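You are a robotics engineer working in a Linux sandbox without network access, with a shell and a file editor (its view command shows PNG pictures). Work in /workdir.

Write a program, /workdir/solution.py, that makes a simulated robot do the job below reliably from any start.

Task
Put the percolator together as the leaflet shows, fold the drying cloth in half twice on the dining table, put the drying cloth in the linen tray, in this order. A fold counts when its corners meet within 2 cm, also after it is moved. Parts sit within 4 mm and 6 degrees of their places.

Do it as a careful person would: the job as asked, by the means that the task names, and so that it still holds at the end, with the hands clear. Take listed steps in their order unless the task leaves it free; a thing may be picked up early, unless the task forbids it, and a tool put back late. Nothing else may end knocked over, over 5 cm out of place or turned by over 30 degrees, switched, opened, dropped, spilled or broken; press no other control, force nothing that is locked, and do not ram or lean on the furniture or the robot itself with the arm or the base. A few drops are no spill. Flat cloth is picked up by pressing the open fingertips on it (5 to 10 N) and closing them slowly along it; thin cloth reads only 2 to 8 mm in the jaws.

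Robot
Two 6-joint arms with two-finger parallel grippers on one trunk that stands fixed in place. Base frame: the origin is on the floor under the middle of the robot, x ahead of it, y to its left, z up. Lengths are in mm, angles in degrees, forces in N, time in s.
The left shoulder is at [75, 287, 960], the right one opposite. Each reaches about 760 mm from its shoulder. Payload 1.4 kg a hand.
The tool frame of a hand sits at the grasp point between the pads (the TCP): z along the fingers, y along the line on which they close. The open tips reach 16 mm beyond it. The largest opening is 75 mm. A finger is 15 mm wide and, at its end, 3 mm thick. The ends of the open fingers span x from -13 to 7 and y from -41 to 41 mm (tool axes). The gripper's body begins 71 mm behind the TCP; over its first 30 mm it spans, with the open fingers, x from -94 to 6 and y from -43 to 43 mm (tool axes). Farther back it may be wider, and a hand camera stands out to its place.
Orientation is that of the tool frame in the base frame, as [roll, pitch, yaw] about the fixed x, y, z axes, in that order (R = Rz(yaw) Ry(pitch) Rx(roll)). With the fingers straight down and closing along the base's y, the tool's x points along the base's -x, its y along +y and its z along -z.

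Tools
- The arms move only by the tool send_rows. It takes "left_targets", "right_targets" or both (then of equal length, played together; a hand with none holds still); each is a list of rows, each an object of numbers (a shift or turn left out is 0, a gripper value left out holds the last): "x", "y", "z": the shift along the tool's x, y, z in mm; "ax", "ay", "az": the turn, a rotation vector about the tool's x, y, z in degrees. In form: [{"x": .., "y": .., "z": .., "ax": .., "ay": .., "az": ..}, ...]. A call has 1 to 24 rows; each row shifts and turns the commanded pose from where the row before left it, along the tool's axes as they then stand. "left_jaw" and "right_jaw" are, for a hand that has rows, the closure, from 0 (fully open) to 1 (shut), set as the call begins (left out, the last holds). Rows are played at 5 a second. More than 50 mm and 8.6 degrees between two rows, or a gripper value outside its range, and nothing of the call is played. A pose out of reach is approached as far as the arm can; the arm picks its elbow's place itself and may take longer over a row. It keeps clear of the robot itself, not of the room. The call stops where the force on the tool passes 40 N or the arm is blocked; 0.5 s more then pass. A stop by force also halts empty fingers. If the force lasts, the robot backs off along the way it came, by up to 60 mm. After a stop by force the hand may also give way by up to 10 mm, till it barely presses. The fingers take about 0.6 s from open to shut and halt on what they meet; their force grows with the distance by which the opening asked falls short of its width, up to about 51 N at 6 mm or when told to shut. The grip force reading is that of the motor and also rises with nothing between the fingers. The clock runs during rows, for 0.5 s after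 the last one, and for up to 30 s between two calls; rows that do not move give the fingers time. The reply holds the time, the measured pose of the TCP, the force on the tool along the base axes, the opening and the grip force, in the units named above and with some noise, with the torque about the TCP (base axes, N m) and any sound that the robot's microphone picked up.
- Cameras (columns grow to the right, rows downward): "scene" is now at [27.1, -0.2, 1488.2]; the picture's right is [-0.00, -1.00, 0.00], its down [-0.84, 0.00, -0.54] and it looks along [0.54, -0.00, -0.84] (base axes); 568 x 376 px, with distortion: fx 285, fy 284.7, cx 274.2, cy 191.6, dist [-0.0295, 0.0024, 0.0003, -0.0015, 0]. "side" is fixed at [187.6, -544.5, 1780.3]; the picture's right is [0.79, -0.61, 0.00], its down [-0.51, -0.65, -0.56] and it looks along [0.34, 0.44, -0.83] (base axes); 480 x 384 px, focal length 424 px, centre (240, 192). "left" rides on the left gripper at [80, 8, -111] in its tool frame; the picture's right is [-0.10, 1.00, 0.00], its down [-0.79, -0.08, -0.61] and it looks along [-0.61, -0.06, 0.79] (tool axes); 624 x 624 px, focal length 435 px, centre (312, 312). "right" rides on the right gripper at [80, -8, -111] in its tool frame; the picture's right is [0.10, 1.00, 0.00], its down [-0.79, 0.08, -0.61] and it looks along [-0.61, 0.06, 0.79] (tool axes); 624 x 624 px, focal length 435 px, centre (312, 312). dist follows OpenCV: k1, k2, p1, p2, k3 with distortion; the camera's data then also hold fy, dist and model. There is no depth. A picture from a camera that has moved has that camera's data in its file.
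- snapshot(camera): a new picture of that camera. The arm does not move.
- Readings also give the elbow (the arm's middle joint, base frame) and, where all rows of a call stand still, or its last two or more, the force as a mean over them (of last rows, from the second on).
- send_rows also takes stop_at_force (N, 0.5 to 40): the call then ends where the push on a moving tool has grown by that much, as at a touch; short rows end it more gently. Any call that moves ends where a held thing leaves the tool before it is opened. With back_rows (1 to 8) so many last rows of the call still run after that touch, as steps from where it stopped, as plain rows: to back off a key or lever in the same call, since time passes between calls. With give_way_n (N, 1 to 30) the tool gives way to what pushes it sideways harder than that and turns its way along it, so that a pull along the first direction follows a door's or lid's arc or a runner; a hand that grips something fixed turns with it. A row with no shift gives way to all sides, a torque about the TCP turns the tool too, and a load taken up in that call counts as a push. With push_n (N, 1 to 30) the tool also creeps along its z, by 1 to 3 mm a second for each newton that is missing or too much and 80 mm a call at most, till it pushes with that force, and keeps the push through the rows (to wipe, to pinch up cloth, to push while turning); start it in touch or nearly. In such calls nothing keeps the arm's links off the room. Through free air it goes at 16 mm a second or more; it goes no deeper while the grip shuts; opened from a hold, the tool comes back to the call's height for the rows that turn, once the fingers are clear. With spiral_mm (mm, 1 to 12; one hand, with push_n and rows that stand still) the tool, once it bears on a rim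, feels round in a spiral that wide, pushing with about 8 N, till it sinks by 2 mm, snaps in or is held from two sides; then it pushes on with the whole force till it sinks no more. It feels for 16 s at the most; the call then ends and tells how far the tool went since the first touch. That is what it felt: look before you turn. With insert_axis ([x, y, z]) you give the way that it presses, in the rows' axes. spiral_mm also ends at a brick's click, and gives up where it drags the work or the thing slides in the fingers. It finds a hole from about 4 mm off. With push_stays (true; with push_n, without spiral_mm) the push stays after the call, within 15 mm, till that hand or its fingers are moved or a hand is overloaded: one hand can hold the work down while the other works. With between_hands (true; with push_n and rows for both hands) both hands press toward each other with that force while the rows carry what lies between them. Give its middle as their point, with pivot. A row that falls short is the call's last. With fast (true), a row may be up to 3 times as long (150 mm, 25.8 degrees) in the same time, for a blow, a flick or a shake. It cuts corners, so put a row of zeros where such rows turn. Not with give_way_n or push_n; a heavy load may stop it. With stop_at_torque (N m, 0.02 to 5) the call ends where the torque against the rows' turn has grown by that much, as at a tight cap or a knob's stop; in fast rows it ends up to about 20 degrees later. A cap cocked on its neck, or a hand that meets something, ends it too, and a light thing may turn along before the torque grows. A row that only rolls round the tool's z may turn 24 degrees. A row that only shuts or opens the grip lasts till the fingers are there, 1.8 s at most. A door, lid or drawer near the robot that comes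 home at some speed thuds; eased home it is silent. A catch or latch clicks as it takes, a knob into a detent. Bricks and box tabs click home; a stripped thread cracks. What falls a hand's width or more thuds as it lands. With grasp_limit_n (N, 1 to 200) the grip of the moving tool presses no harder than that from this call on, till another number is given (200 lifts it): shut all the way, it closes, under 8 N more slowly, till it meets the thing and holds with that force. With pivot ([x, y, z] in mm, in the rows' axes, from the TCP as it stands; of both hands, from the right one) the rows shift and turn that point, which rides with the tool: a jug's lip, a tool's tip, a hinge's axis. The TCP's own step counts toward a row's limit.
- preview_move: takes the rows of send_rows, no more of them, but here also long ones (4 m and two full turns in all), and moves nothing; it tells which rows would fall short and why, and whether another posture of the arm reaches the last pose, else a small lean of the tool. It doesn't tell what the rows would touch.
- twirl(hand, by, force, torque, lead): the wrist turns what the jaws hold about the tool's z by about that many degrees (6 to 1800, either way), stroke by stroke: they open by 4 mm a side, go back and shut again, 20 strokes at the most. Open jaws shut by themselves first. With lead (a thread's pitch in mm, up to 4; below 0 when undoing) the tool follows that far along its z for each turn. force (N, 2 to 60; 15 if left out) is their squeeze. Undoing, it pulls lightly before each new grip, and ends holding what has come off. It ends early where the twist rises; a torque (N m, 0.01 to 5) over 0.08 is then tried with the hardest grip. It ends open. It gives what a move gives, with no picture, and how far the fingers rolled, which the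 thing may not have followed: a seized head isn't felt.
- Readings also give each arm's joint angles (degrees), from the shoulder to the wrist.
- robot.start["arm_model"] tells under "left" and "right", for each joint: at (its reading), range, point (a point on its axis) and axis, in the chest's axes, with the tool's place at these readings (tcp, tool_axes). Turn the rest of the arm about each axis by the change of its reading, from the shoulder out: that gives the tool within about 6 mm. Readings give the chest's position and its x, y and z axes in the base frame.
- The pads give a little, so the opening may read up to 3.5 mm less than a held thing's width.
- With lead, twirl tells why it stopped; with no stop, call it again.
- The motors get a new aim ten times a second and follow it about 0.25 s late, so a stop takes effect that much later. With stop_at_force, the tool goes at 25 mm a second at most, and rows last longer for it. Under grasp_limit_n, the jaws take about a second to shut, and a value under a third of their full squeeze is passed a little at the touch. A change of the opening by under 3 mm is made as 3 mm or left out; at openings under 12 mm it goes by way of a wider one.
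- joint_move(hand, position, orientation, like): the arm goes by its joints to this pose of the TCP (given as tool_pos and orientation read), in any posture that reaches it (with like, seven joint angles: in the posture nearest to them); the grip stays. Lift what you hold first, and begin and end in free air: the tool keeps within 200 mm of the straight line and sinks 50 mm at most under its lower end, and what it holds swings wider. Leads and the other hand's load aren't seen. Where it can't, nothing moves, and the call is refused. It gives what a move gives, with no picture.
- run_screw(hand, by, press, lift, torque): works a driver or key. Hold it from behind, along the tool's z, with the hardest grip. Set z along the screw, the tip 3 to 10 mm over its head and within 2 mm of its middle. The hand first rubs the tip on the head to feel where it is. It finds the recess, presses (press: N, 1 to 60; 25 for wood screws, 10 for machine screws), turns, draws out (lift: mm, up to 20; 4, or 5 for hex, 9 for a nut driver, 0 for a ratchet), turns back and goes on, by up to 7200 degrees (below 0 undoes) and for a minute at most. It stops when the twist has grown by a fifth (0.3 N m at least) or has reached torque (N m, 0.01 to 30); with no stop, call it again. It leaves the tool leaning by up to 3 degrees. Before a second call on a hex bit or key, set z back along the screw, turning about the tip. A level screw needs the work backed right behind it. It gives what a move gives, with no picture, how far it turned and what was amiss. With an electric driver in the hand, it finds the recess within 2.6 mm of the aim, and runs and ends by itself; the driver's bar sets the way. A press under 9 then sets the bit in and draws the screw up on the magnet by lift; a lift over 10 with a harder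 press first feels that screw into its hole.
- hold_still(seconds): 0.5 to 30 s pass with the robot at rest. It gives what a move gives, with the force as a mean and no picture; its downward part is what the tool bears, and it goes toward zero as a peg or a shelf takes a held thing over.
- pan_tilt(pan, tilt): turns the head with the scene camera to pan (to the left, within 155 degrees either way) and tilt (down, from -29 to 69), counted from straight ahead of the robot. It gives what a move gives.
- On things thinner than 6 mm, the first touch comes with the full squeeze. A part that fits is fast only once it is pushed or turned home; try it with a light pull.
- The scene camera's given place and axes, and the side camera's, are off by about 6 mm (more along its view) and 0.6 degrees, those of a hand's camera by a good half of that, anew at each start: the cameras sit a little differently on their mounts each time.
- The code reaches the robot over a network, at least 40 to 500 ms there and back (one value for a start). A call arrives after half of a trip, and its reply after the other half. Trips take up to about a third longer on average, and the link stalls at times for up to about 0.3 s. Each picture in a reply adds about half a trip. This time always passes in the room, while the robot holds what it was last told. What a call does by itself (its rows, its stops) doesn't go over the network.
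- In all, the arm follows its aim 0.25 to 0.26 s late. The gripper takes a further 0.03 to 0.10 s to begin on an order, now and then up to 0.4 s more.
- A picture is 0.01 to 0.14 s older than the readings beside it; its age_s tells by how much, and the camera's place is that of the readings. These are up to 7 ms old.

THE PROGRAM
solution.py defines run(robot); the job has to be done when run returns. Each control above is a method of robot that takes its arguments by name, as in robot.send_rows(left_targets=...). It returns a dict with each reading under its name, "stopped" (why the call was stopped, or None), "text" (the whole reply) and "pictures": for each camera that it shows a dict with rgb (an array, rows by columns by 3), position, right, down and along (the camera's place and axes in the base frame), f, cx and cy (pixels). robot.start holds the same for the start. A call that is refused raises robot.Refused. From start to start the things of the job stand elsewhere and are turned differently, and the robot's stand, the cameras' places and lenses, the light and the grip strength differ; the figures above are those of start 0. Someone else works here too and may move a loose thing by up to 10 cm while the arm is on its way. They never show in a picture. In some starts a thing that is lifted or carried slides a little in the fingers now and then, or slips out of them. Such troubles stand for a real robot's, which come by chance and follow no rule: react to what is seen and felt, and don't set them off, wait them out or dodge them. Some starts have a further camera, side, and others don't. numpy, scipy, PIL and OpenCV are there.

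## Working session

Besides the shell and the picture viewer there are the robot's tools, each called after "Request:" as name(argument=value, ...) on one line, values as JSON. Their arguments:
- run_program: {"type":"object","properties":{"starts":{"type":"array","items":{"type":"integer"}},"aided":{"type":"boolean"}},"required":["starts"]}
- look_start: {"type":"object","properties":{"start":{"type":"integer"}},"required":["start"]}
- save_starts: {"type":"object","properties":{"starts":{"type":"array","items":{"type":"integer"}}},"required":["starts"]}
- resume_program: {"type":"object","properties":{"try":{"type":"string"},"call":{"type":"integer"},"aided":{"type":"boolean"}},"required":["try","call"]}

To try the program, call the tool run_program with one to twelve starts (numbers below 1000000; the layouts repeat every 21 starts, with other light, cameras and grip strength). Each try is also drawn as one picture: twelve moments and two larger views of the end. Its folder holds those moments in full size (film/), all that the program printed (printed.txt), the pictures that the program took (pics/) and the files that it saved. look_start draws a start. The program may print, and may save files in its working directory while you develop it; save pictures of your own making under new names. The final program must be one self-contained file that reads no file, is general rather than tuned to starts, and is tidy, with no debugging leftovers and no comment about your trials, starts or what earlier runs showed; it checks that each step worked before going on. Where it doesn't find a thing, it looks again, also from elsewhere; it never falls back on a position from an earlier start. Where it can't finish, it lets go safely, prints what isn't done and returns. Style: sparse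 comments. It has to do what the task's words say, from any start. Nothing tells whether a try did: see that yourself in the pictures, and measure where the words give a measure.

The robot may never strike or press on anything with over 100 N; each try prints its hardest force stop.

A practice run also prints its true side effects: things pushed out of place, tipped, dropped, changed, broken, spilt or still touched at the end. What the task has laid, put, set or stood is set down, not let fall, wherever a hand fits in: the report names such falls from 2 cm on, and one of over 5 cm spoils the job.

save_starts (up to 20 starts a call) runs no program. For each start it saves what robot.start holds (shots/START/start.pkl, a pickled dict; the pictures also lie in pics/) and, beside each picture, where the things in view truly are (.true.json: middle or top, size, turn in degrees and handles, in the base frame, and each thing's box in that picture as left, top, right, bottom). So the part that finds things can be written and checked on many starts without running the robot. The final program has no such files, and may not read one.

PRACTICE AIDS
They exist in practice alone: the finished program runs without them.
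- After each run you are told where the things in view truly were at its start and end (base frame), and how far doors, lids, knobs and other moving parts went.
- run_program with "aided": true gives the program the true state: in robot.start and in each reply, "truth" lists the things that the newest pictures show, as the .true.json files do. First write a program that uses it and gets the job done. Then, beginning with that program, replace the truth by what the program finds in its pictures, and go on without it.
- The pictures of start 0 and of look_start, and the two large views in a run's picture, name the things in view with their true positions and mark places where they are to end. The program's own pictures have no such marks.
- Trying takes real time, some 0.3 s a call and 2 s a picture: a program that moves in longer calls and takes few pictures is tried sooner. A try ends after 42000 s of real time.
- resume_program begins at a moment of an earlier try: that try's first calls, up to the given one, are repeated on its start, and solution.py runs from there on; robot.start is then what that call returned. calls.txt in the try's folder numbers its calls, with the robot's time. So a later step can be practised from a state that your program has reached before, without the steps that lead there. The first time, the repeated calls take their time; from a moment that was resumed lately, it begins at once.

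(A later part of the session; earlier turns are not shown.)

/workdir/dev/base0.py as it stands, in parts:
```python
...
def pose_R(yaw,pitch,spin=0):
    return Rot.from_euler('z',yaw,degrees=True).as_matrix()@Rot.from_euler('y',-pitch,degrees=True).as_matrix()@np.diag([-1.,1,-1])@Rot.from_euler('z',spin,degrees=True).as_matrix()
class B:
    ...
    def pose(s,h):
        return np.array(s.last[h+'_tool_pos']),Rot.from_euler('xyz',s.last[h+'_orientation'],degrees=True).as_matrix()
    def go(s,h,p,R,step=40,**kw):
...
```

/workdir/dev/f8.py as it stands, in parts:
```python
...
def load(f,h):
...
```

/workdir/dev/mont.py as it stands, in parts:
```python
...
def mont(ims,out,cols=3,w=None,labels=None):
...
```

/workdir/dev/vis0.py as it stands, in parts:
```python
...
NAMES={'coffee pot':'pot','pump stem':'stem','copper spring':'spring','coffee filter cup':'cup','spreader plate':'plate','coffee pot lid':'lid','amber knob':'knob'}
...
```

View /workdir/start0/pics/000_scene.png

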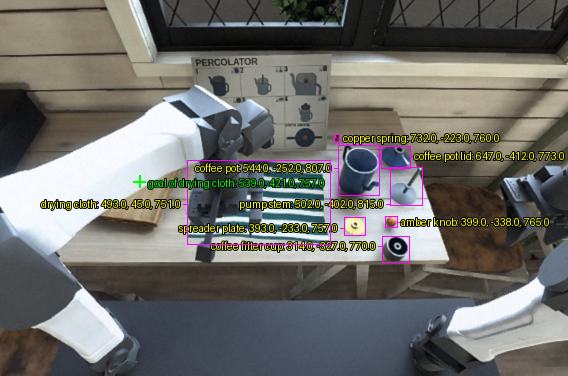

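```bash
cd /workdir; cat dev/f4.py; cat tt.py; python3 tt.py $(seq 0 20); python3 -c "
import pickle
s=pickle.load(open('shots/0/start.pkl','rb'))
print(s['arm_model']['right']); print(s['arm_model']['left']); print(s.keys()); print({k:(v if k!='rgb' else 0) for k,v in s['pictures']['scene'].items()})"; cat shots/0/pics/*scene.true.json | head -c 3000
```

```text
import sys,copy; sys.path.insert(0,'/workdir/dev')
from vis0 import *; from kin import Kin
D,data=pickle.load(open('/workdir/dev/ba.pkl','rb'))
def prep(s):
    st=pickle.load(open(f'/workdir/shots/{s}/start.pkl','rb'))
    K=Kin(st['arm_model']['right'],np.array(st['chest position'])); out=[]; qp=None
    pos,cams=data[s]
    for c in cams:
        q=np.array(c.state['right_joint angles'])[[0,1,3,4,5,6]]
        p,R,A,P=K.fk(q); c.A=A;c.P=P;c.tq=q; c.tp=np.array(c.state['right_tool_pos']); c.tR=Rot.from_euler('xyz',c.state['right_orientation'],degrees=True).as_matrix()
        c.dq=np.zeros(6) if qp is None else np.sign(q-qp); qp=q
        c.fkerr=p-c.tp
        J=[];
        PP=np.vstack([pts(prof(n,D[n]),o[0])[0]+pos[n] for n,o in c.obs.items()]);N=np.vstack([o[2] for o in c.obs.values()]);w=np.hstack([o[3] for o in c.obs.values()])
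        u=c.proj(PP); f=lambda x:((x-u)*N).sum(1)/.01*w
        J=np.array([f(c.proj(PP,c.p+.01*e)) for e in np.eye(3)]+[f(c.proj(PP,None,rv(np.radians(e*.01))@c.R)) for e in np.eye(3)]).T
        C=np.linalg.inv(J.T@J/len(w)*30/.3**2+np.eye(6)*1e-3)
        c.C=C; c.e=np.r_[c.p-c.p0,np.degrees(Rot.from_matrix(c.R@c.R0.T).as_rotvec())]
        c.J=np.vstack([np.cross(A,c.p0-P).T*np.pi/180,A.T])
        out.append(c)
    return out
def tau(c):
    mass=[(1.2,(c.P[1]+c.P[2])/2,1),(1.0,(c.P[2]+c.P[3])/2,2),(.4,c.P[4],3),(.4,c.P[5],4),(.7,c.tp+c.tR@[-40,0,-90],5)]
    return np.array([sum(c.A[j]@np.cross(p-c.P[j],[0,0,-9.81*m]) for m,p,l in mass if l>=j) for j in range(6)])/1000
def design(c,parts):
    B=[];S=[]
    Z=np.zeros((3,3))
    if 'm' in parts: B.append(np.block([[c.tR,Z],[Z,c.tR]]));S+=[3]*3+[.4]*3
    if 'o' in parts: B.append(c.J);S+=[3]*6
    if 'g' in parts: B.append(c.J*tau(c));S+=[.5]*6
    if 'b' in parts: B.append(c.J*c.dq);S+=[.5]*6
    if 'k' in parts: B.append(c.J*np.radians(c.tq-[0,20,90,60,90,0]));S+=[2]*6
    if 's' in parts: B.append(c.J*np.tanh(tau(c)/.03));S+=[.5]*6
    if 'w' in parts:
        r=c.p0-c.P[0]; B.append(np.block([[np.eye(3),np.cross(np.eye(3),r).T*np.pi/180],[Z,np.eye(3)]]));S+=[3]*3+[1]*3
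    return np.hstack(B),np.array(S)
if __name__=='__main__':
  for s in data:
    cs=prep(s); print('start',s,'fkerr',np.std([c.fkerr for c in cs],0),'meas sd',np.median([np.sqrt(np.diag(c.C)) for c in cs],0))
    for parts in ('mo','mog','mob','mok','mos','mow','mogbksw'):
        wt=np.ones(len(cs))
        for it in range(4):
            H=0;g=0
            for c,w in zip(cs,wt):
                B,S=design(c,parts); W=np.linalg.inv(c.C+np.diag([.3]*3+[.08]*3)**2)*w; H=H+B.T@W@B; g=g+B.T@W@c.e
            x=np.linalg.solve(H+np.diag(1/S**2),g)
            r=np.array([c.e-design(c,parts)[0]@x for c in cs]); chi=np.array([a@np.linalg.inv(c.C+np.diag([.3]*3+[.08]*3)**2)@a for a,c in zip(r,cs)]); wt=1/(1+chi/20)
        print(' ',parts,1.48*np.median(abs(r),0),round(np.median(chi),1),x if len(parts)<4 else '')
import json,glob,pickle,sys
for i in map(int,sys.argv[1:]):
    T={}
    for f in glob.glob(f'shots/{i}/pics/*.true.json'):
        for t in json.load(open(f))['things']: T[t['name']]=t
    s=pickle.load(open(f'shots/{i}/start.pkl','rb'))
    o=f"{i:2d} "
    for n in ['coffee pot','pump stem','copper spring','coffee filter cup','spreader plate','coffee pot lid','amber knob']:
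        t=T.get(n); o+= f"{n.split()[-1][:4]}({t['centre'][0]:.0f},{t['centre'][1]:.0f}"+(f",{t['yaw']:.0f}" if n=='coffee pot' else '')+") " if t else n+' - '
    t=T['linen tray']; o+=f"tray{[int(x) for x in t.get('top',t.get('centre'))]}{t['yaw']:.0f} "
    t=T['dining table']; o+=f"tab{[int(x) for x in t['top']]}{t['yaw']:.0f} "
    o+='\n     cloth'+str([[int(x) for x in c[:2]] for c in T['drying cloth']['corners']])+f" head{s['head pan, tilt']} f{s['pictures']['scene']['f']:.0f} fh{s['pictures']['left']['f']:.0f},{s['pictures']['right']['f']:.0f} {s['pictures']['scene']['position']} {[k for k in T if k not in ['coffee pot','pump stem','copper spring','coffee filter cup','spreader plate','coffee pot lid','amber knob','linen tray','dining table','drying cloth']]}"
    print(o)
 0 pot(544,-252,20) stem(502,-402) spri(732,-223) cup(314,-327) plat(393,-233) lid(647,-412) knob(399,-338) tray[539, 421, 757]-98 tab[571, 30, 750]-90 
     cloth[[359, 247], [339, -155], [619, -165], [641, 237]] head[-0.2, 57.0] f285 fh435,435 [ 2.7100e+01 -2.0000e-01  1.4882e+03] []
 1 pot(507,-254,1) stem(470,-411) spri(635,-153) cup(356,-335) plat(315,-232) lid(706,-316) knob(565,-398) tray[465, 404, 757]-74 tab[571, 30, 750]-90 
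     cloth[[309, 239], [295, -163], [576, -169], [591, 233]] head[-1.5, 59.1] f277 fh435,435 [  24.6   -1.9 1485.6] []
 2 pot(456,-267,-1) stem(338,-400) spri(645,-360) cup(234,-426) plat(266,-219) lid(470,-401) knob(236,-337) tray[417, 411, 757]-99 tab[471, 30, 750]-90 
     cloth[[517, 237], [235, 239], [226, -164], [508, -166]] head[-1.1, 61.0] f288 fh435,435 [ 2.2300e+01 -1.3000e+00  1.4832e+03] ['leaflet']
 3 pot(438,-211,-1) stem(419,-343) spri(367,-132) cup(307,-347) plat(263,-163) lid(620,-271) knob(297,-271) tray[541, 474, 757]-89 tab[521, 80, 750]-90 
     cloth[[567, 287], [285, 289], [276, -114], [558, -116]] head[-1.7, 63.2] f239 fh435,435 [  19.5   -1.9 1480.7] []
 4 pot(443,-278,8) stem(507,-398) spri(290,-318) cup(314,-401) plat(288,-234) lid(664,-326) knob(641,-231) tray[436, 393, 765]-105 tab[521, 30, 750]-90 
     cloth[[595, 243], [314, 239], [315, -164], [595, -158]] head[4.2, 54.1] f274 fh435,435 [  30.2    5.7 1492. ] []
 5 pot(438,-215,-6) stem(495,-369) spri(374,-349) cup(296,-333) plat(278,-228) lid(723,-226) knob(619,-134) tray[425, 466, 757]-83 tab[521, 80, 750]-90 
     cloth[[291, 303], [243, -97], [523, -127], [571, 273]] head[6.4, 62.3] f275 fh435,435 [  20.3    7.5 1481.7] []
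 6 pot(487,-236,3) stem(512,-406) spri(496,-329) cup(375,-390) plat(342,-212) lid(645,-381) knob(322,-305) tray[556, 380, 757]-96 tab[571, 30, 750]-90 
     cloth[[617, 237], [335, 239], [326, -164], [608, -166]] head[-1.5, 55.0] f284 fh435,435 [  29.4   -2.  1490.8] []
 7 pot(507,-241,8) stem(419,-374) spri(511,-331) cup(290,-418) plat(337,-225) lid(678,-346) knob(310,-342) tray[513, 429, 757]-82 tab[521, 30, 750]-90 
     cloth[[567, 237], [285, 239], [276, -164], [558, -166]] head[2.0, 59.8] f316 fh435,435 [  23.9    2.4 1484.8] []
 8 pot(490,-292,0) stem(509,-425) spri(624,-312) cup(337,-428) plat(353,-271) lid(744,-415) knob(342,-354) tray[471, 368, 757]-84 tab[571, -20, 750]-90 
     cloth[[595, 175], [313, 179], [303, -224], [584, -227]] head[-2.8, 59.2] f273 fh435,435 [  24.5   -3.4 1485.4] []
 9 pot(454,-232,1) stem(410,-376) spri(705,-376) cup(659,-264) plat(306,-292) lid(537,-380) knob(322,-377) tray[528, 390, 757]-79 tab[521, 30, 750]-90 
     cloth[[325, 251], [290, -150], [570, -171], [605, 230]] head[-5.8, 63.3] f244 fh435,435 [  19.    -6.6 1480.5] []
10 pot(439,-165,0) stem(533,-307) spri(610,-173) cup(391,-300) plat(302,-123) lid(706,-254) knob(279,-277) tray[520, 511, 757]-93 tab[521, 130, 750]-90 
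     cloth[[564, 321], [283, 313], [288, -89], [569, -82]] head[12.4, 60.7] f314 fh435,435 [  21.2   14.8 1483.7] ['leaflet']
11 pot(409,-320,5) stem(387,-435) spri(530,-322) cup(260,-467) plat(255,-256) lid(578,-406) knob(251,-361) tray[441, 362, 765]-91 tab[471, -20, 750]-90 
     cloth[[525, 196], [245, 174], [270, -227], [551, -206]] head[-5.2, 63.6] f299 fh435,435 [  18.7   -5.9 1480.2] []
12 pot(463,-155,12) stem(478,-303) spri(589,-136) cup(268,-305) plat(301,-109) lid(708,-190) knob(299,-194) tray[474, 523, 757]-96 tab[521, 130, 750]-90 
     cloth[[547, 327], [266, 317], [275, -86], [555, -76]] head[12.8, 61.6] f272 fh435,435 [  19.9   15.  1482.6] ['leaflet']
13 pot(439,-365,0) stem(422,-497) spri(591,-331) cup(297,-524) plat(298,-348) lid(688,-450) knob(305,-447) tray[467, 276, 765]-96 tab[521, -70, 750]-90 
     cloth[[304, 122], [284, -280], [564, -290], [586, 112]] head[-10.8, 61.7] f249 fh435,435 [  20.3  -12.7 1482.5] []
14 pot(443,-269,-1) stem(530,-390) spri(561,-259) cup(286,-436) plat(286,-257) lid(667,-417) knob(390,-364) tray[466, 351, 765]-82 tab[521, -20, 750]-90 
     cloth[[283, 206], [253, -195], [533, -213], [564, 189]] head[-1.0, 60.2] f310 fh435,435 [ 2.3300e+01 -1.2000e+00  1.4843e+03] []
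15 pot(435,-353,12) stem(692,-374) spri(301,-282) cup(345,-510) plat(282,-351) lid(573,-501) knob(295,-421) tray[491, 305, 765]-108 tab[521, -70, 750]-90 
     cloth[[596, 142], [314, 140], [312, -263], [593, -261]] head[-6.5, 61.9] f273 fh435,435 [  20.7   -7.6 1482.2] []
16 pot(496,-295,9) stem(468,-444) spri(665,-277) cup(365,-463) plat(346,-265) lid(767,-355) knob(342,-349) tray[510, 322, 765]-92 tab[571, -20, 750]-90 
     cloth[[626, 186], [346, 160], [378, -241], [657, -215]] head[-4.8, 58.5] f310 fh435,435 [  25.1   -6.  1486.3] []
17 pot(499,-245,0) stem(492,-393) spri(652,-221) cup(367,-369) plat(362,-236) lid(634,-376) knob(335,-303) tray[508, 390, 757]-96 tab[571, 30, 750]-90 
     cloth[[620, 252], [339, 240], [350, -162], [631, -151]] head[-6.3, 62.5] f250 fh435,435 [  20.1   -7.2 1481.6] []
18 pot(437,-325,0) stem(499,-453) spri(386,-228) cup(295,-472) plat(260,-292) lid(645,-385) knob(284,-394) tray[509, 374, 757]-81 tab[521, -20, 750]-90 
     cloth[[320, 196], [299, -206], [580, -217], [602, 185]] head[-2.9, 61.4] f256 fh435,435 [  21.7   -3.4 1482.7] []
19 pot(526,-344,17) stem(431,-492) spri(631,-187) cup(322,-528) plat(339,-305) lid(626,-494) knob(329,-422) tray[527, 277, 765]-95 tab[571, -70, 750]-90 
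     cloth[[590, 139], [309, 127], [320, -275], [601, -264]] head[-9.0, 57.5] f265 fh435,435 [  25.6  -11.3 1487.5] []
20 pot(496,-326,2) stem(479,-459) spri(572,-228) cup(353,-439) plat(340,-262) lid(723,-344) knob(336,-357) tray[539, 365, 765]-66 tab[571, -20, 750]-90 
     cloth[[617, 187], [335, 189], [326, -214], [608, -216]] head[-2.5, 58.0] f288 fh435,435 [  25.9   -3.2 1486.9] []
{'at': [-41.43, 3.75, 0.0, 94.4, 81.36, 90.56, -41.4], 'range': [[-148.0, 173.0], [-88.0, 118.0], [0.0, 0.0], [2.0, 175.0], [-88.0, 88.0], [2.0, 178.0], [-118.0, 118.0]], 'point': [[60.0, -300.0, -40.9], [75.0, -313.2, 0.0], [75.0, -313.2, 0.0], [88.0, -324.6, 263.4], [276.2, -490.7, 288.1], [306.2, -517.3, 214.4], [276.6, -491.6, 178.8]], 'axis': [[0.0, 0.0, 1.0], [0.6617, 0.7498, 0.0], [0.0, 0.0, 0.0], [0.6617, 0.7498, 0.0], [0.6617, 0.7498, 0.0], [-0.7498, 0.6617, -0.0085], [-0.0001, -0.013, -0.9999]], 'slides': [False, False, False, False, False, False, False], 'tcp': [232.6, -493.3, 47.8], 'tool_axes': [[-1.0, 0.0006, 0.0001], [0.0006, 0.9999, -0.013], [-0.0001, -0.013, -0.9999]]}
{'at': [41.31, 11.44, 0.0, 85.25, 83.24, 90.2, 41.19], 'range': [[-148.0, 173.0], [-88.0, 118.0], [0.0, 0.0], [2.0, 175.0], [-88.0, 88.0], [2.0, 178.0], [-118.0, 118.0]], 'point': [[60.0, 300.0, -40.9], [75.0, 286.8, 0.0], [75.0, 286.8, 0.0], [114.3, 252.2, 258.8], [302.4, 87.0, 289.8], [332.1, 60.8, 215.9], [302.6, 87.0, 180.5]], 'axis': [[0.0, 0.0, -1.0], [0.6601, 0.7512, 0.0], [0.0, 0.0, 0.0], [0.6601, 0.7512, 0.0], [0.6601, 0.7512, 0.0], [0.7512, -0.6601, 0.0013], [-0.0033, -0.0017, 1.0]], 'slides': [False, False, False, False, False, False, False], 'tcp': [259.0, 87.3, 49.4], 'tool_axes': [[-1.0, 0.0021, -0.0033], [0.0021, 1.0, 0.0017], [0.0033, 0.0017, -1.0]]}
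dict_keys(['stopped', 'text', 'time', 'left_tool_pos', 'left_orientation', 'left_ft_force', 'left_moment', 'left_gripper_width', 'left_grip_force', 'left_joint angles', 'left_elbow', 'right_tool_pos', 'right_orientation', 'right_ft_force', 'right_moment', 'right_gripper_width', 'right_grip_force', 'right_joint angles', 'right_elbow', 'chest position', 'chest axes', 'head pan, tilt', 'pictures', 'arm_model'])
{'position': array([ 2.7100e+01, -2.0000e-01,  1.4882e+03]), 'right': array([-0.0027, -1.    ,  0.    ]), 'down': array([-0.8388,  0.0023, -0.5444]), 'along': array([ 0.5444, -0.0015, -0.8388]), 'f': 285.0, 'cx': 274.2, 'cy': 191.6, 'fy': 284.7, 'dist': array([-0.0295,  0.0024,  0.0003, -0.0015,  0.    ]), 'model': 'radial', 'age_s': 0.024, 'rgb': 0}
{"time_s": 0.0, "things": [{"name": "coffee pot", "centre": [544.0, -252.0, 807.0], "size": [178.0, 94.0, 115.0], "yaw": 20.0, "tilt": 0, "foot_top_z": [750.0, 865.0], "box": [338, 145, 379, 195]}, {"name": "pump stem", "centre": [502.0, -402.0, 815.0], "size": [83.0, 83.0, 131.0], "yaw": -65.0, "tilt": 0, "foot_top_z": [750.0, 881.0], "box": [390, 167, 422, 205]}, {"name": "copper spring", "centre": [732.0, -223.0, 760.0], "size": [18.0, 18.0, 20.0], "yaw": 150.0, "tilt": 0, "foot_top_z": [750.0, 770.0], "box": [334, 134, 339, 142]}, {"name": "coffee filter cup", "centre": [314.0, -327.0, 770.0], "size": [58.0, 58.0, 40.0], "yaw": -10.0, "tilt": 0, "foot_top_z": [750.0, 790.0], "box": [382, 236, 409, 262]}, {"name": "spreader plate", "centre": [393.0, -233.0, 757.0], "size": [59.0, 59.0, 14.0], "yaw": -92.0, "tilt": 0, "foot_top_z": [750.0, 764.0], "box": [344, 217, 365, 235]}, {"name": "coffee pot lid", "centre": [647.0, -412.0, 773.0], "size": [96.0, 96.0, 46.0], "yaw": -112.0, "tilt": 0, "foot_top_z": [750.0, 796.0],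 "box": [381, 146, 410, 168]}, {"name": "amber knob", "centre": [399.0, -338.0, 765.0], "size": [30.0, 30.0, 30.0], "yaw": 63.0, "tilt": 0, "foot_top_z": [750.0, 780.0], "box": [385, 216, 397, 227]}, {"name": "drying cloth", "centre": [493.0, 45.0, 751.0], "corners": [[359.0, 247.0, 751.0], [339.0, -155.0, 751.0], [619.0, -165.0, 751.0], [641.0, 237.0, 751.0]], "top_z": 752.0, "own_corners": [[339.0, -155.0, 751.0], [619.0, -165.0, 751.0], [641.0, 237.0, 751.0], [359.0, 247.0, 751.0]], "lies_open": 1.0, "box": [187, 160, 330, 244]}, {"name": "dining table", "top": [571.0, 30.0, 750.0], "size": [900.0, 520.0], "yaw": -90.0}, {"name": "linen tray", "top": [539.0, 421.0, 757.0], "size": [194.0, 254.0], "yaw": -98.0}]}
```

```bash
cd /workdir; cat > dev/e5.py <<'EOF'
def run(robot):
    b=B(robot); h='right'
    b.go(h,[420,-300,950],pose_R(0,22)); b.go(h,[440,-290,930],pose_R(0,22))
    f=open('small.txt','w')
    R=b.cmd[h][1]
    for ax in range(3):
        p0=b.pose(h)[0]; o=[]; c=0
        for s in [1]*10+[-1]*20+[1]*10:
            d=np.zeros(3); d[ax]=.5*s; c+=.5*s; d=R.T@d
            b.last=robot.send_rows(right_targets=[dict(x=d[0],y=d[1],z=d[2])])
            o.append(np.r_[c,b.pose(h)[0]-p0])
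        print(ax,file=f); print(np.array(o).T.round(1),file=f)
    p0=b.pose(h)[0]; o=[]
    for s in [-1]*10+[1]*10:
        d=R.T@np.array([0,0,3.*s])
        b.last=robot.send_rows(right_targets=[dict(x=d[0],y=d[1],z=d[2])])
        o.append(np.r_[b.pose(h)[0]-p0,b.last['right_ft_force']])
    print(np.array(o).T.round(1),file=f)
    print(b.last['text'],file=f)
    for i in range(3):
        b.last=robot.hold_still(seconds=1); print(b.pose(h)[0],file=f)
EOF
cat dev/base0.py dev/e5.py > solution.py
```

```text
(no output)
```

Request:
run_program(starts=[2], aided=true)

```text
start 2: the program ran to its end; ended at 119 s after 145 calls; force stops 0; side effects: none; picture: runs/007_start2/film.png
truly, at the start (base frame, mm): coffee pot middle [456.0, -267.0, 807.0], turned -1.0 degrees; pump stem middle [338.0, -400.0, 815.0], turned 165.0 degrees; copper spring middle [645.0, -360.0, 760.0], turned 36.0 degrees; coffee filter cup middle [234.0, -426.0, 770.0], turned -76.0 degrees; spreader plate middle [266.0, -219.0, 757.0], turned 1.0 degrees; coffee pot lid middle [470.0, -401.0, 773.0], turned -155.0 degrees; amber knob middle [236.0, -337.0, 765.0], turned 2.0 degrees; drying cloth middle [375.0, 41.0, 751.0], its own corners [[226.0, -164.0, 751.0], [508.0, -166.0, 751.0], [517.0, 237.0, 751.0], [235.0, 239.0, 751.0]], 100% lying open; dining table top [471.0, 30.0, 750.0], turned -90.0 degrees; linen tray top [417.0, 411.0, 757.0], turned -99.0 degrees; leaflet middle [666.0, 38.0, 883.0], turned -87.0 degrees
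truly, at the end (base frame, mm): coffee pot middle [456.0, -267.0, 807.0], turned -1.0 degrees; pump stem middle [338.0, -400.0, 815.0], turned 165.0 degrees; copper spring middle [645.0, -360.0, 760.0], turned 36.0 degrees; coffee filter cup middle [234.0, -426.0, 770.0], turned -76.0 degrees; spreader plate middle [266.0, -219.0, 757.0], turned 1.0 degrees; coffee pot lid middle [470.0, -401.0, 773.0], turned -155.0 degrees; amber knob middle [236.0, -337.0, 765.0], turned 2.0 degrees; drying cloth middle [375.0, 41.0, 751.0], its own corners [[226.0, -164.0, 751.0], [508.0, -166.0, 751.0], [517.0, 237.0, 751.0], [235.0, 239.0, 751.0]], 100% lying open; dining table top [471.0, 30.0, 750.0], turned -90.0 degrees; linen tray top [417.0, 411.0, 757.0], turned -99.0 degrees; leaflet middle [666.0, 38.0, 883.0], turned -87.0 degrees
```

```bash
cd /workdir; python3 - <<'EOF'
import re
t=open('runs/007_start2/small.txt').read()
t=re.sub(r'\n  +',' ',t); t=re.sub(r' +',' ',t); print(t)
EOF
```

```text
0
[[ 0.5 1. 1.5 2. 2.5 3. 3.5 4. 4.5 5. 4.5 4. 3.5 3. 2.5 2. 1.5 1. 0.5 0. -0.5 -1. -1.5 -2. -2.5 -3. -3.5 -4. -4.5 -5. -4.5 -4. -3.5 -3. -2.5 -2. -1.5 -1. -0.5 0. ]
 [ 1.4 1.4 1.8 3.8 3.8 4.6 5.8 5.9 6. 6.4 6.4 6.7 6.7 6.2 5.7 4.9 4.8 3.9 2.7 2.1 2.1 1.6 0.7 -0.3 -0.3 -0.9 -0.9 -2.4 -2.4 -2.9 -2.5 -2.5 -2.5 -2.5 -1.4 -1.3 -0.1 -0.1 1.5 1.6]
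 [-0.2 -0.2 -1. -0.6 -0.6 -0.4 -0.3 -0.3 -1.5 -0.8 -0.8 -0.6 -0.4 -1. -0.8 -0.6 -0.6 -0.5 -0.6 -0.9 -0.7 -0.6 -0.5 -0.6 -0.6 -0.3 -0.3 -0.3 -0.4 -0.3 -1.1 -0.9 -0.7 -0.7 -0.7 -0.7 -0.6 -0.6 -0.6 -1.1]
 [ 0. 0.1 0. 0.6 0.7 0.1 0.7 0.7 0.1 0.3 0.3 1.4 1.4 1. -0.1 -0.6 -0.7 -2.1 -2.3 -1.3 -1.3 -1.3 -1.6 -1.6 -1.7 -0.9 -1. -1.2 -1.4 -0.5 -0.5 -0.5 -0.5 -0.5 -0.2 -0.1 0.4 0.4 0.4 0.4]]
1
[[ 0.5 1. 1.5 2. 2.5 3. 3.5 4. 4.5 5. 4.5 4. 3.5 3. 2.5 2. 1.5 1. 0.5 0. -0.5 -1. -1.5 -2. -2.5 -3. -3.5 -4. -4.5 -5. -4.5 -4. -3.5 -3. -2.5 -2. -1.5 -1. -0.5 0. ]
 [-0.1 0.2 0.2 0.6 0.5 0.5 0.4 0.6 0.4 0.3 0.5 0.5 0.3 0.4 0.6 0.6 0.7 0.7 1. 1.1 1. 1.2 1.3 1.3 0.9 0.9 1.1 1.1 1. 1. 1. 0.9 0.9 0.9 1. 1. 0.9 0.9 0.8 1. ]
 [ 0.3 1.3 1. 1.6 2.8 2.7 3.2 4.1 5. 6.1 5.1 5.2 4.8 4.6 3.5 3.6 2.6 2.6 1. 1.1 0.8 0.7 -0.7 -0.7 -2.2 -2.1 -2.9 -2.9 -3.8 -3.8 -3.8 -3.8 -3.3 -3.3 -2.9 -2.7 -2.7 -1.9 -0.9 0.3]
 [ 0. -0.2 -0.3 0. 0.2 0.1 0.1 0.2 -0.1 -0.2 -0.2 -0.2 -0.1 -0.7 -0.4 -0.4 -0.3 -0.3 -0.4 -0.3 -0.3 -0.3 -0.3 -0.3 -0.4 -0.4 -0.4 -0.4 -0.2 -0.2 -0.3 -0.2 -0.3 -0.2 -0.4 -0.4 -0.4 -0.3 -0.4 -0.3]]
2
[[ 0.5 1. 1.5 2. 2.5 3. 3.5 4. 4.5 5. 4.5 4. 3.5 3. 2.5 2. 1.5 1. 0.5 0. -0.5 -1. -1.5 -2. -2.5 -3. -3.5 -4. -4.5 -5. -4.5 -4. -3.5 -3. -2.5 -2. -1.5 -1. -0.5 0. ]
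 [ 0. -0.3 -0.2 -0.8 0.2 0.2 -0.1 0. -0.2 -0.7 -0.7 -0.7 -0.3 -0.3 -0.2 -0.2 0.1 0.1 0.4 -0.3 -0.4 -0.2 0.6 0.6 -0.4 0.2 0.4 0.4 -0.7 -0.6 -0.7 -0.6 -0.7 -0.9 -0.9 -0.5 -0.5 -0.5 -0.8 -0.8]
 [-0.1 -0.1 -0.1 -0.1 -0.3 -0.3 0.2 -0.4 -0.3 -0.7 -0.3 -0.3 -0.7 -0.7 -0.2 -0.3 -0.9 0. 0.2 -0.1 -0.4 0.1 0.2 0.2 -0.5 -0.8 -0.3 -0.3 0.2 -0.1 -0.1 -0.1 0.1 -0.2 -0.2 -0.6 -0.1 -0.3 -1.1 -0.2]
 [ 0. 0.3 0.3 0.9 2. 2.1 2.2 2.1 2.7 2.7 2.5 2.6 2.6 2.6 2.2 2.2 1.9 2.1 1.7 0.1 0.2 -0.1 0.2 0.2 -1.9 -2.3 -2.9 -2.9 -4.2 -4.5 -4.5 -4.4 -4.5 -4.5 -4.5 -3.5 -3.4 -3.5 -3. -2.6]]
[[ 0.4 0.4 0.9 1.1 1.1 1.4 1.2 1.3 0.8 1.1 0.1 0.1 0.4 0.5 0.5 0.1 -0.5 0. -0.2 0.4]
 [ -0.8 0.9 0.4 0.5 0.3 0.4 0.3 0.9 0.7 0.4 0.3 -0.2 0.2 0.2 0.1 0.2 0.2 0. 0.2 0.1]
 [ 0. -2.5 -4.7 -7.4 -10.1 -12.9 -16.3 -19.6 -23.1 -26.4 -25.8 -23.9 -22.3 -18.8 -15.8 -12.6 -9.5 -6.7 -2.9 0. ]
 [ 2.6 0.5 0.3 -0.2 -0.9 0.5 0.1 -0.4 0.5 -0.1 0. -0.4 0.3 1.4 -0.4 -0.8 0.4 -0.6 -0.7 -1.1]
 [ 0.3 -0.6 0.4 0.3 0.6 -0.7 0.6 1.1 0.3 0.3 0.7 -0.3 -0.3 0.4 0.7 -0.3 1. -1.1 0.3 -0.4]
 [ 1.3 0.1 0. 0.1 0.5 0.3 0. 0.2 -0.4 -1.4 -0.9 -1.3 -0.7 0. 0.1 0.2 -0.4 0.4 -0.4 -0.4]]
time: 114.1
left_tool_pos: [271.1, 35.3, 1009.9]
left_orientation: [180.0, 0.2, 179.9]
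left_ft_force: [-0.4, 0.1, 0.4]
left_moment: [-0.01, -0.01, 0.0]
left_gripper_width: 75.0
left_grip_force: 0.1
left_joint angles: [46.1, 22.0, 0.0, 71.4, 86.5, 90.1, 46.0]
left_elbow: [142.0, 214.0, 1205.1]
right_tool_pos: [439.7, -290.0, 927.7]
right_orientation: [-179.9, 21.7, -179.9]
right_ft_force: [-1.1, -0.4, -0.4]
right_moment: [-0.02, 0.01, 0.01]
right_gripper_width: 75.0
right_grip_force: 0.2
right_joint angles: [1.6, 14.1, 0.0, 100.8, 43.4, 90.6, 1.4]
right_elbow: [144.1, -298.0, 1216.1]
right joints allow a turn about the tool's z of: [120.0, -120.0]
chest position: [0.1, 0.1, 960.0]
chest axes: [[1.0, 0.0, 0.0], [0.0, 1.0, 0.0], [0.0, 0.0, 1.0]]
head pan, tilt: [-1.1, 61.0]
[ 439.7 -290.1 927.7]
[ 439.8 -290.1 927.8]
[ 439.8 -290.1 927.8]
```

```bash
cd /workdir; cat dev/mont.py; cat dev/e3.py | head -40; ls runs/005_start1/pics | head -50 | tr '\n' ' '; python3 dev/mont.py 4 400 $(ls runs/005_start1/pics/*right.png | awk 'NR%3==2' | head -12)
```

```text
import sys,cv2,numpy as np
def mont(ims,out,cols=3,w=None,labels=None):
    ims=[cv2.imread(i) if isinstance(i,str) else i for i in ims]
    if w: ims=[cv2.resize(i,(w,int(i.shape[0]*w/i.shape[1])),interpolation=cv2.INTER_AREA if w<i.shape[1] else cv2.INTER_CUBIC) for i in ims]
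    H=max(i.shape[0] for i in ims);W=max(i.shape[1] for i in ims)
    rows=(len(ims)+cols-1)//cols
    M=np.zeros((rows*H,cols*W,3),np.uint8)
    for k,i in enumerate(ims):
        i=i.copy()
        cv2.putText(i,str(labels[k] if labels else k),(4,18),0,.55,(0,255,255),2)
        M[k//cols*H:k//cols*H+i.shape[0],k%cols*W:k%cols*W+i.shape[1]]=i
    cv2.imwrite(out,M)
if __name__=='__main__':
    f=sys.argv[3:]
    mont(f,'/workdir/pics/m.png',int(sys.argv[1]),int(sys.argv[2]),[x.split('/')[-1][:-4] for x in f])
def run(robot):
    b=B(robot); rng=np.random.default_rng(1)
    T={t['name']:t for t in robot.start['truth']}
    pot=np.array(T['coffee pot']['centre'])
    K=Kin(robot.start['arm_model']['right'],np.array(robot.start['chest position']))
    b.go('left',[250,420,1000],pose_R(30,0))
    b.snap('scene')
    n=0
    while n<30:
        p=np.array([rng.uniform(220,pot[0]+60),pot[1]+rng.uniform(-230,100),rng.uniform(925,1000)])
        if p[0]>pot[0]-30 and p[1]>pot[1]: continue
        aim=pot+[rng.uniform(-100,100),rng.uniform(-130,0),0]
        rad=np.degrees(np.arctan2(p[1]+300,p[0]-60))
        R=pose_R(rad+rng.uniform(-45,45),rng.uniform(-8,35),rng.uniform(-40,40))
        c=p+R@[80,-8,-111]; v=(aim-c)@R; v/=np.linalg.norm(v)
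        if v@[-.25,0,.97]<.88 or c[2]<960: continue
        q,e=K.ik(p,R)
        if e>.5 or q[2]<20 or q[3]>84 or abs(q[5])>100 or q[2]>135: continue
        b.go('right',p,R); n+=1
        m=b.pose('right')
        if np.linalg.norm(m[0]-p)>8: b.cmd['right']=m
        b.snap('right')
000_left.json 000_left.png 000_right.json 000_right.png 000_scene.json 000_scene.png 000_side.json 000_side.png 002_scene.json 002_scene.png 004_right.json 004_right.png 006_right.json 006_right.png 009_right.json 009_right.png 011_right.json 011_right.png 014_right.json 014_right.png 016_right.json 016_right.png 018_right.json 018_right.png 021_right.json 021_right.png 023_right.json 023_right.png 025_right.json 025_right.png 028_right.json 028_right.png 030_right.json 030_right.png 032_right.json 032_right.png 035_right.json 035_right.png 037_right.json 037_right.png 039_right.json 039_right.png 042_right.json 042_right.png 044_right.json 044_right.png 047_right.json 047_right.png 049_right.json 049_right.png 
```

View /workdir/pics/m.png

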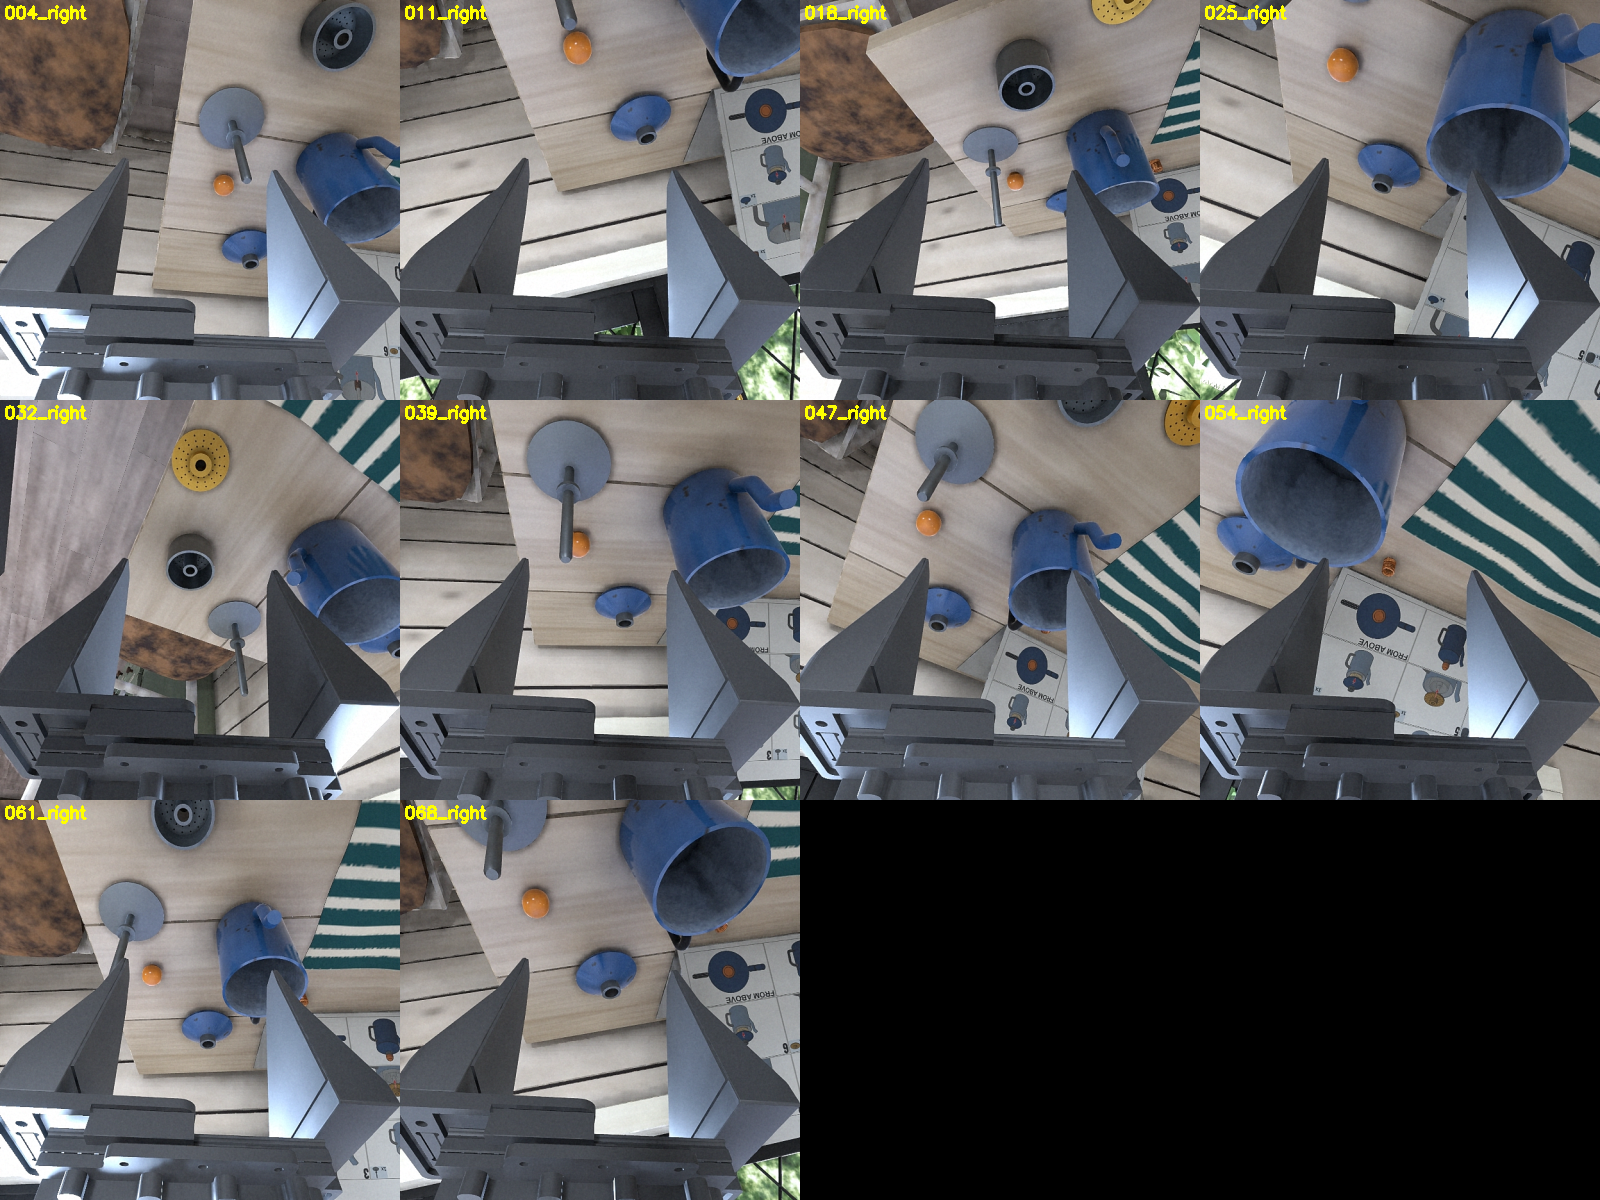

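```bash
cd /workdir; python3 - <<'EOF'
import sys; sys.path.insert(0,'dev')
from vis0 import *; from mont import mont
ims=[]
for st,f in ((1,'runs/005_start1/s000_scene.pkl'),(2,'runs/005_start2/s000_scene.pkl')):
    d=pickle.load(open(f,'rb'))['pictures']['scene']; s=pickle.load(open(f'shots/{st}/start.pkl','rb'))
    ims.append(cv2.resize(d['rgb'][...,::-1],None,fx=1.5,fy=1.5,interpolation=cv2.INTER_CUBIC))
    if 'side' in s['pictures']: ims.append(cv2.resize(s['pictures']['side']['rgb'][...,::-1],None,fx=1.5,fy=1.5,interpolation=cv2.INTER_CUBIC))
    else: ims.append(ims[-1]*0)
mont(ims,'pics/m.png',2)
EOF
```

```text
(no output)
```

View /workdir/pics/m.png

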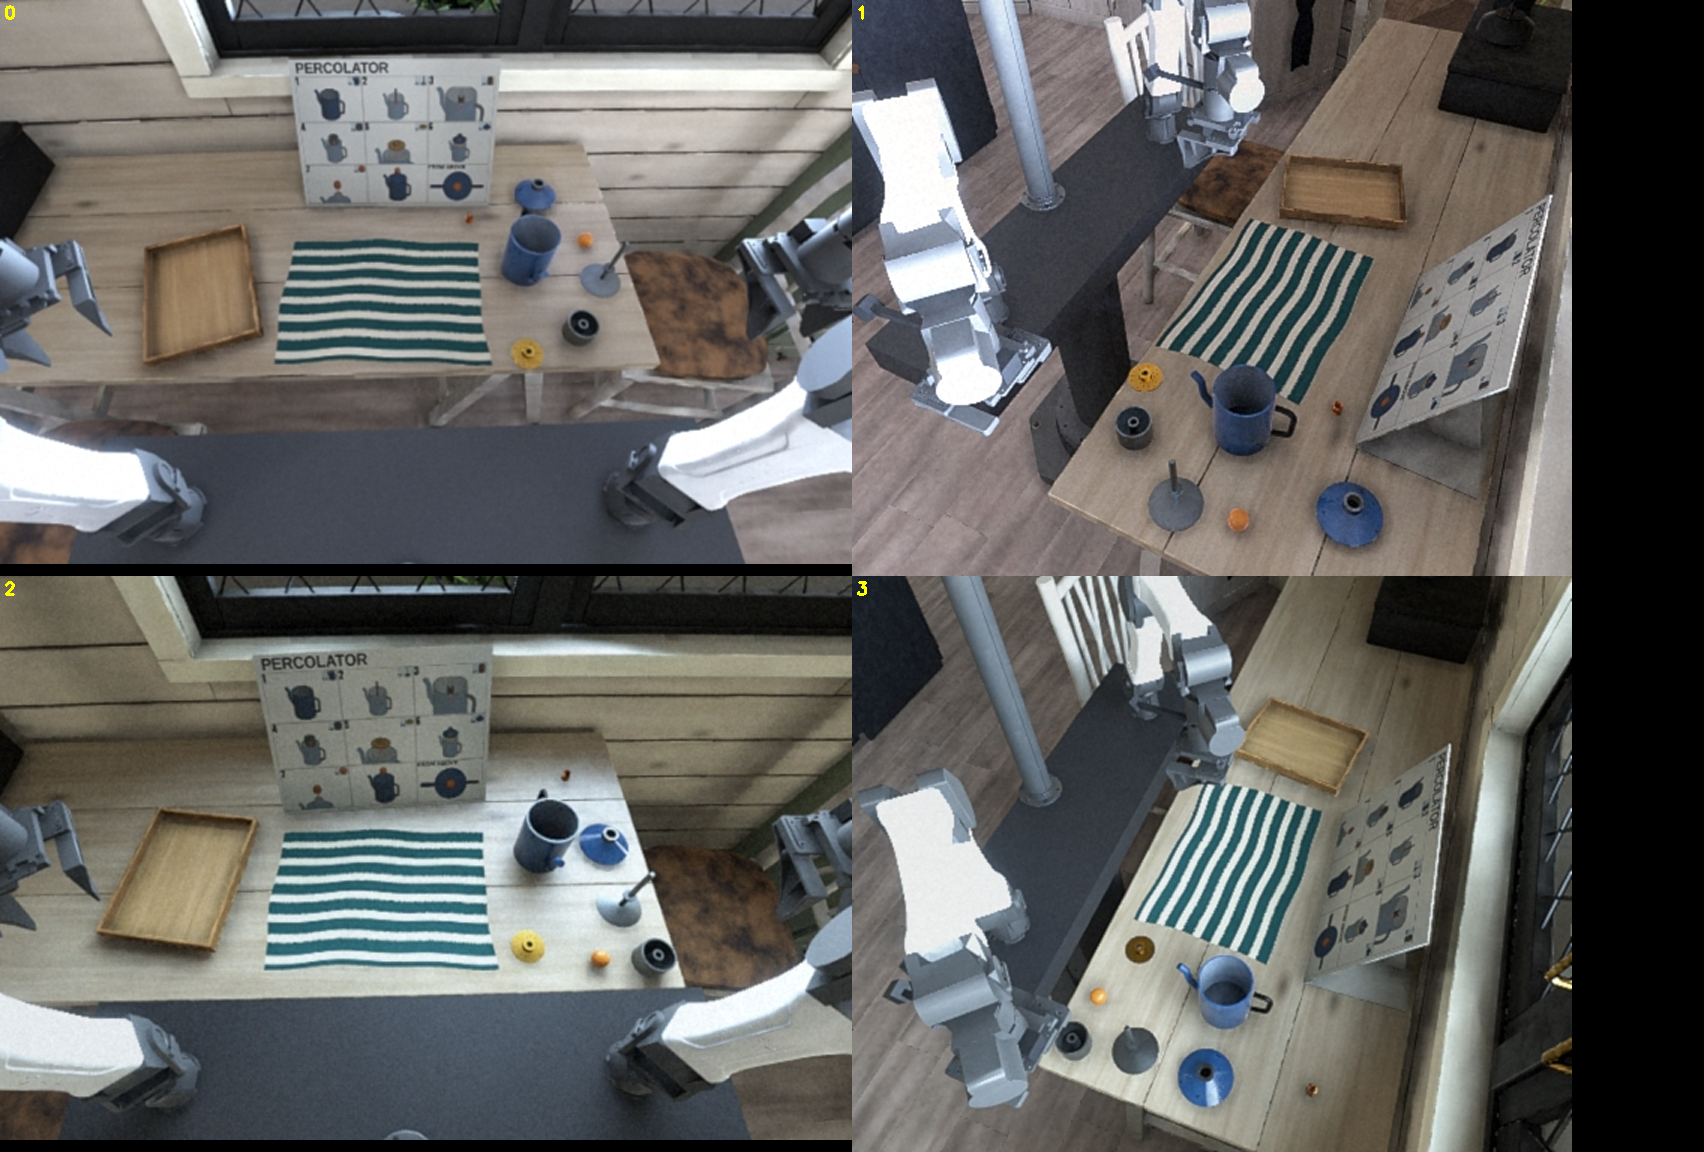

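```bash
cd /workdir; cat > dev/g1.py <<'EOF'
import sys; sys.path.insert(0,'dev')
from vis0 import *
def ray(d,u):
    K=np.array([[d['f'],0,d['cx']],[0,d.get('fy',d['f']),d['cy']],[0,0,1]])
    x=cv2.undistortPoints(np.array([[u]],float),K,np.array(d.get('dist',np.zeros(5))))[0,0]
    return np.array(d['position']),x[0]*d['right']+x[1]*d['down']+d['along']
def tri(a,b):
    t=np.linalg.lstsq(np.c_[a[1],-b[1]],b[0]-a[0],rcond=None)[0]; return (a[0]+t[0]*a[1]).round(0),(b[0]+t[1]*b[1]).round(0)
def at(a,k,v): return (a[0]+a[1]*(v-a[0][k])/a[1][k]).round(0)
for st,oy,E,L in((1,0,[(400,428),(1100,315)],[[(289,60),(1551,196)],[(500,59),(1508,390)],[(492,204),(1357,447)],[(307,207),(1410,292)]]),(2,576,[(400,996),(1100,888)],[[(254,657),(1450,745)],[(492,644),(1426,944)],[(485,801),(1308,983)],[(285,812),(1330,838)]])):
    d=pickle.load(open(f'runs/005_start{st}/s000_scene.pkl','rb'))['pictures']['scene']; s=pickle.load(open(f'shots/{st}/start.pkl','rb'))['pictures']['side']
    A=lambda u:ray(d,(u[0]/1.5,(u[1]-oy)/1.5)); B=lambda u:ray(s,((u[0]-852)/1.5,(u[1]-oy)/1.5))
    for z in(820,850,880): print(z,at(A(E[0]),2,z),at(B(E[1]),2,z))
    for a,b in L: print(tri(A(a),B(b)))
    print('plate right corner',at(A((722,422) if st==1 else (705,988)),2,850))
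    print('wedge back',at(B((1480,497) if st==1 else(1400,1020)),2,750), 'wedge top?',at(B((1480,400) if st==1 else(1400,955)),1,-190))
EOF
python3 dev/g1.py
```

```text
820 [168.  12. 820.] [ 215. -191.  820.]
850 [162.  11. 850.] [ 232. -211.  850.]
880 [155.  10. 880.] [ 250. -232.  880.]
(array([ 851.,  222., 1009.]), array([ 848.,  218., 1003.]))
(array([ 840., -203., 1011.]), array([ 836., -208., 1005.]))
(array([ 687., -209.,  751.]), array([ 690., -206.,  753.]))
(array([704., 228., 734.]), array([687., 206., 711.]))
plate right corner [ 154. -478.  850.]
wedge back [ 879. -206.  750.] wedge top? [ 818. -190.  947.]
820 [162.  13. 820.] [ 160. -152.  820.]
850 [156.  12. 850.] [ 172. -167.  850.]
880 [149.  12. 880.] [ 184. -181.  880.]
(array([714., 264., 997.]), array([ 715.,  267., 1001.]))
(array([ 736., -160., 1001.]), array([ 735., -162., 1000.]))
(array([ 589., -171.,  733.]), array([ 592., -167.,  735.]))
(array([575., 261., 722.]), array([551., 218., 690.]))
plate right corner [ 156. -435.  850.]
wedge back [ 768. -185.  750.] wedge top? [ 702. -190.  995.]
```

```bash
cd /workdir
cat > dev/g2.py <<'EOF'
import sys; sys.path.insert(0,'dev')
from vis0 import *; from mont import mont
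D,data=pickle.load(open('dev/ba.pkl','rb'))
PT=dict(pot=(46,50),stem=(25,7),spring=(8,10),cup=(28,20),plate=(20,2.7),lid=(30,21),knob=(12,17))
rows=[];sw=[]
for st in range(40):
    s=pickle.load(open(f'shots/{st}/start.pkl','rb')); d=s['pictures']['scene']
    T=json.load(open(f'shots/{st}/pics/000_scene.true.json'))['things']; row=[]
    K=np.array([[d['f'],0,d['cx']],[0,d['fy'],d['cy']],[0,0,1]])
    for n in NAMES:
        t=[t for t in T if t['name']==n]
        if not t or 'box' not in t[0]: row.append(np.zeros((80,80,3),np.uint8)); continue
        b=t[0]['box']; c=((b[0]+b[2])/2,(b[1]+b[3])/2); r=int(max(b[2]-b[0],b[3]-b[1])*1.2+6)
        row.append(cv2.resize(cv2.getRectSubPix(d['rgb'],(r,r),c)[...,::-1],(80,80),interpolation=cv2.INTER_NEAREST))
    rows.append(np.vstack(row))
cv2.imwrite('pics/m.png',np.vstack([np.hstack(rows[:20]),np.hstack(rows[20:])]))
EOF
python3 dev/g2.py
```

```text
(no output)
```

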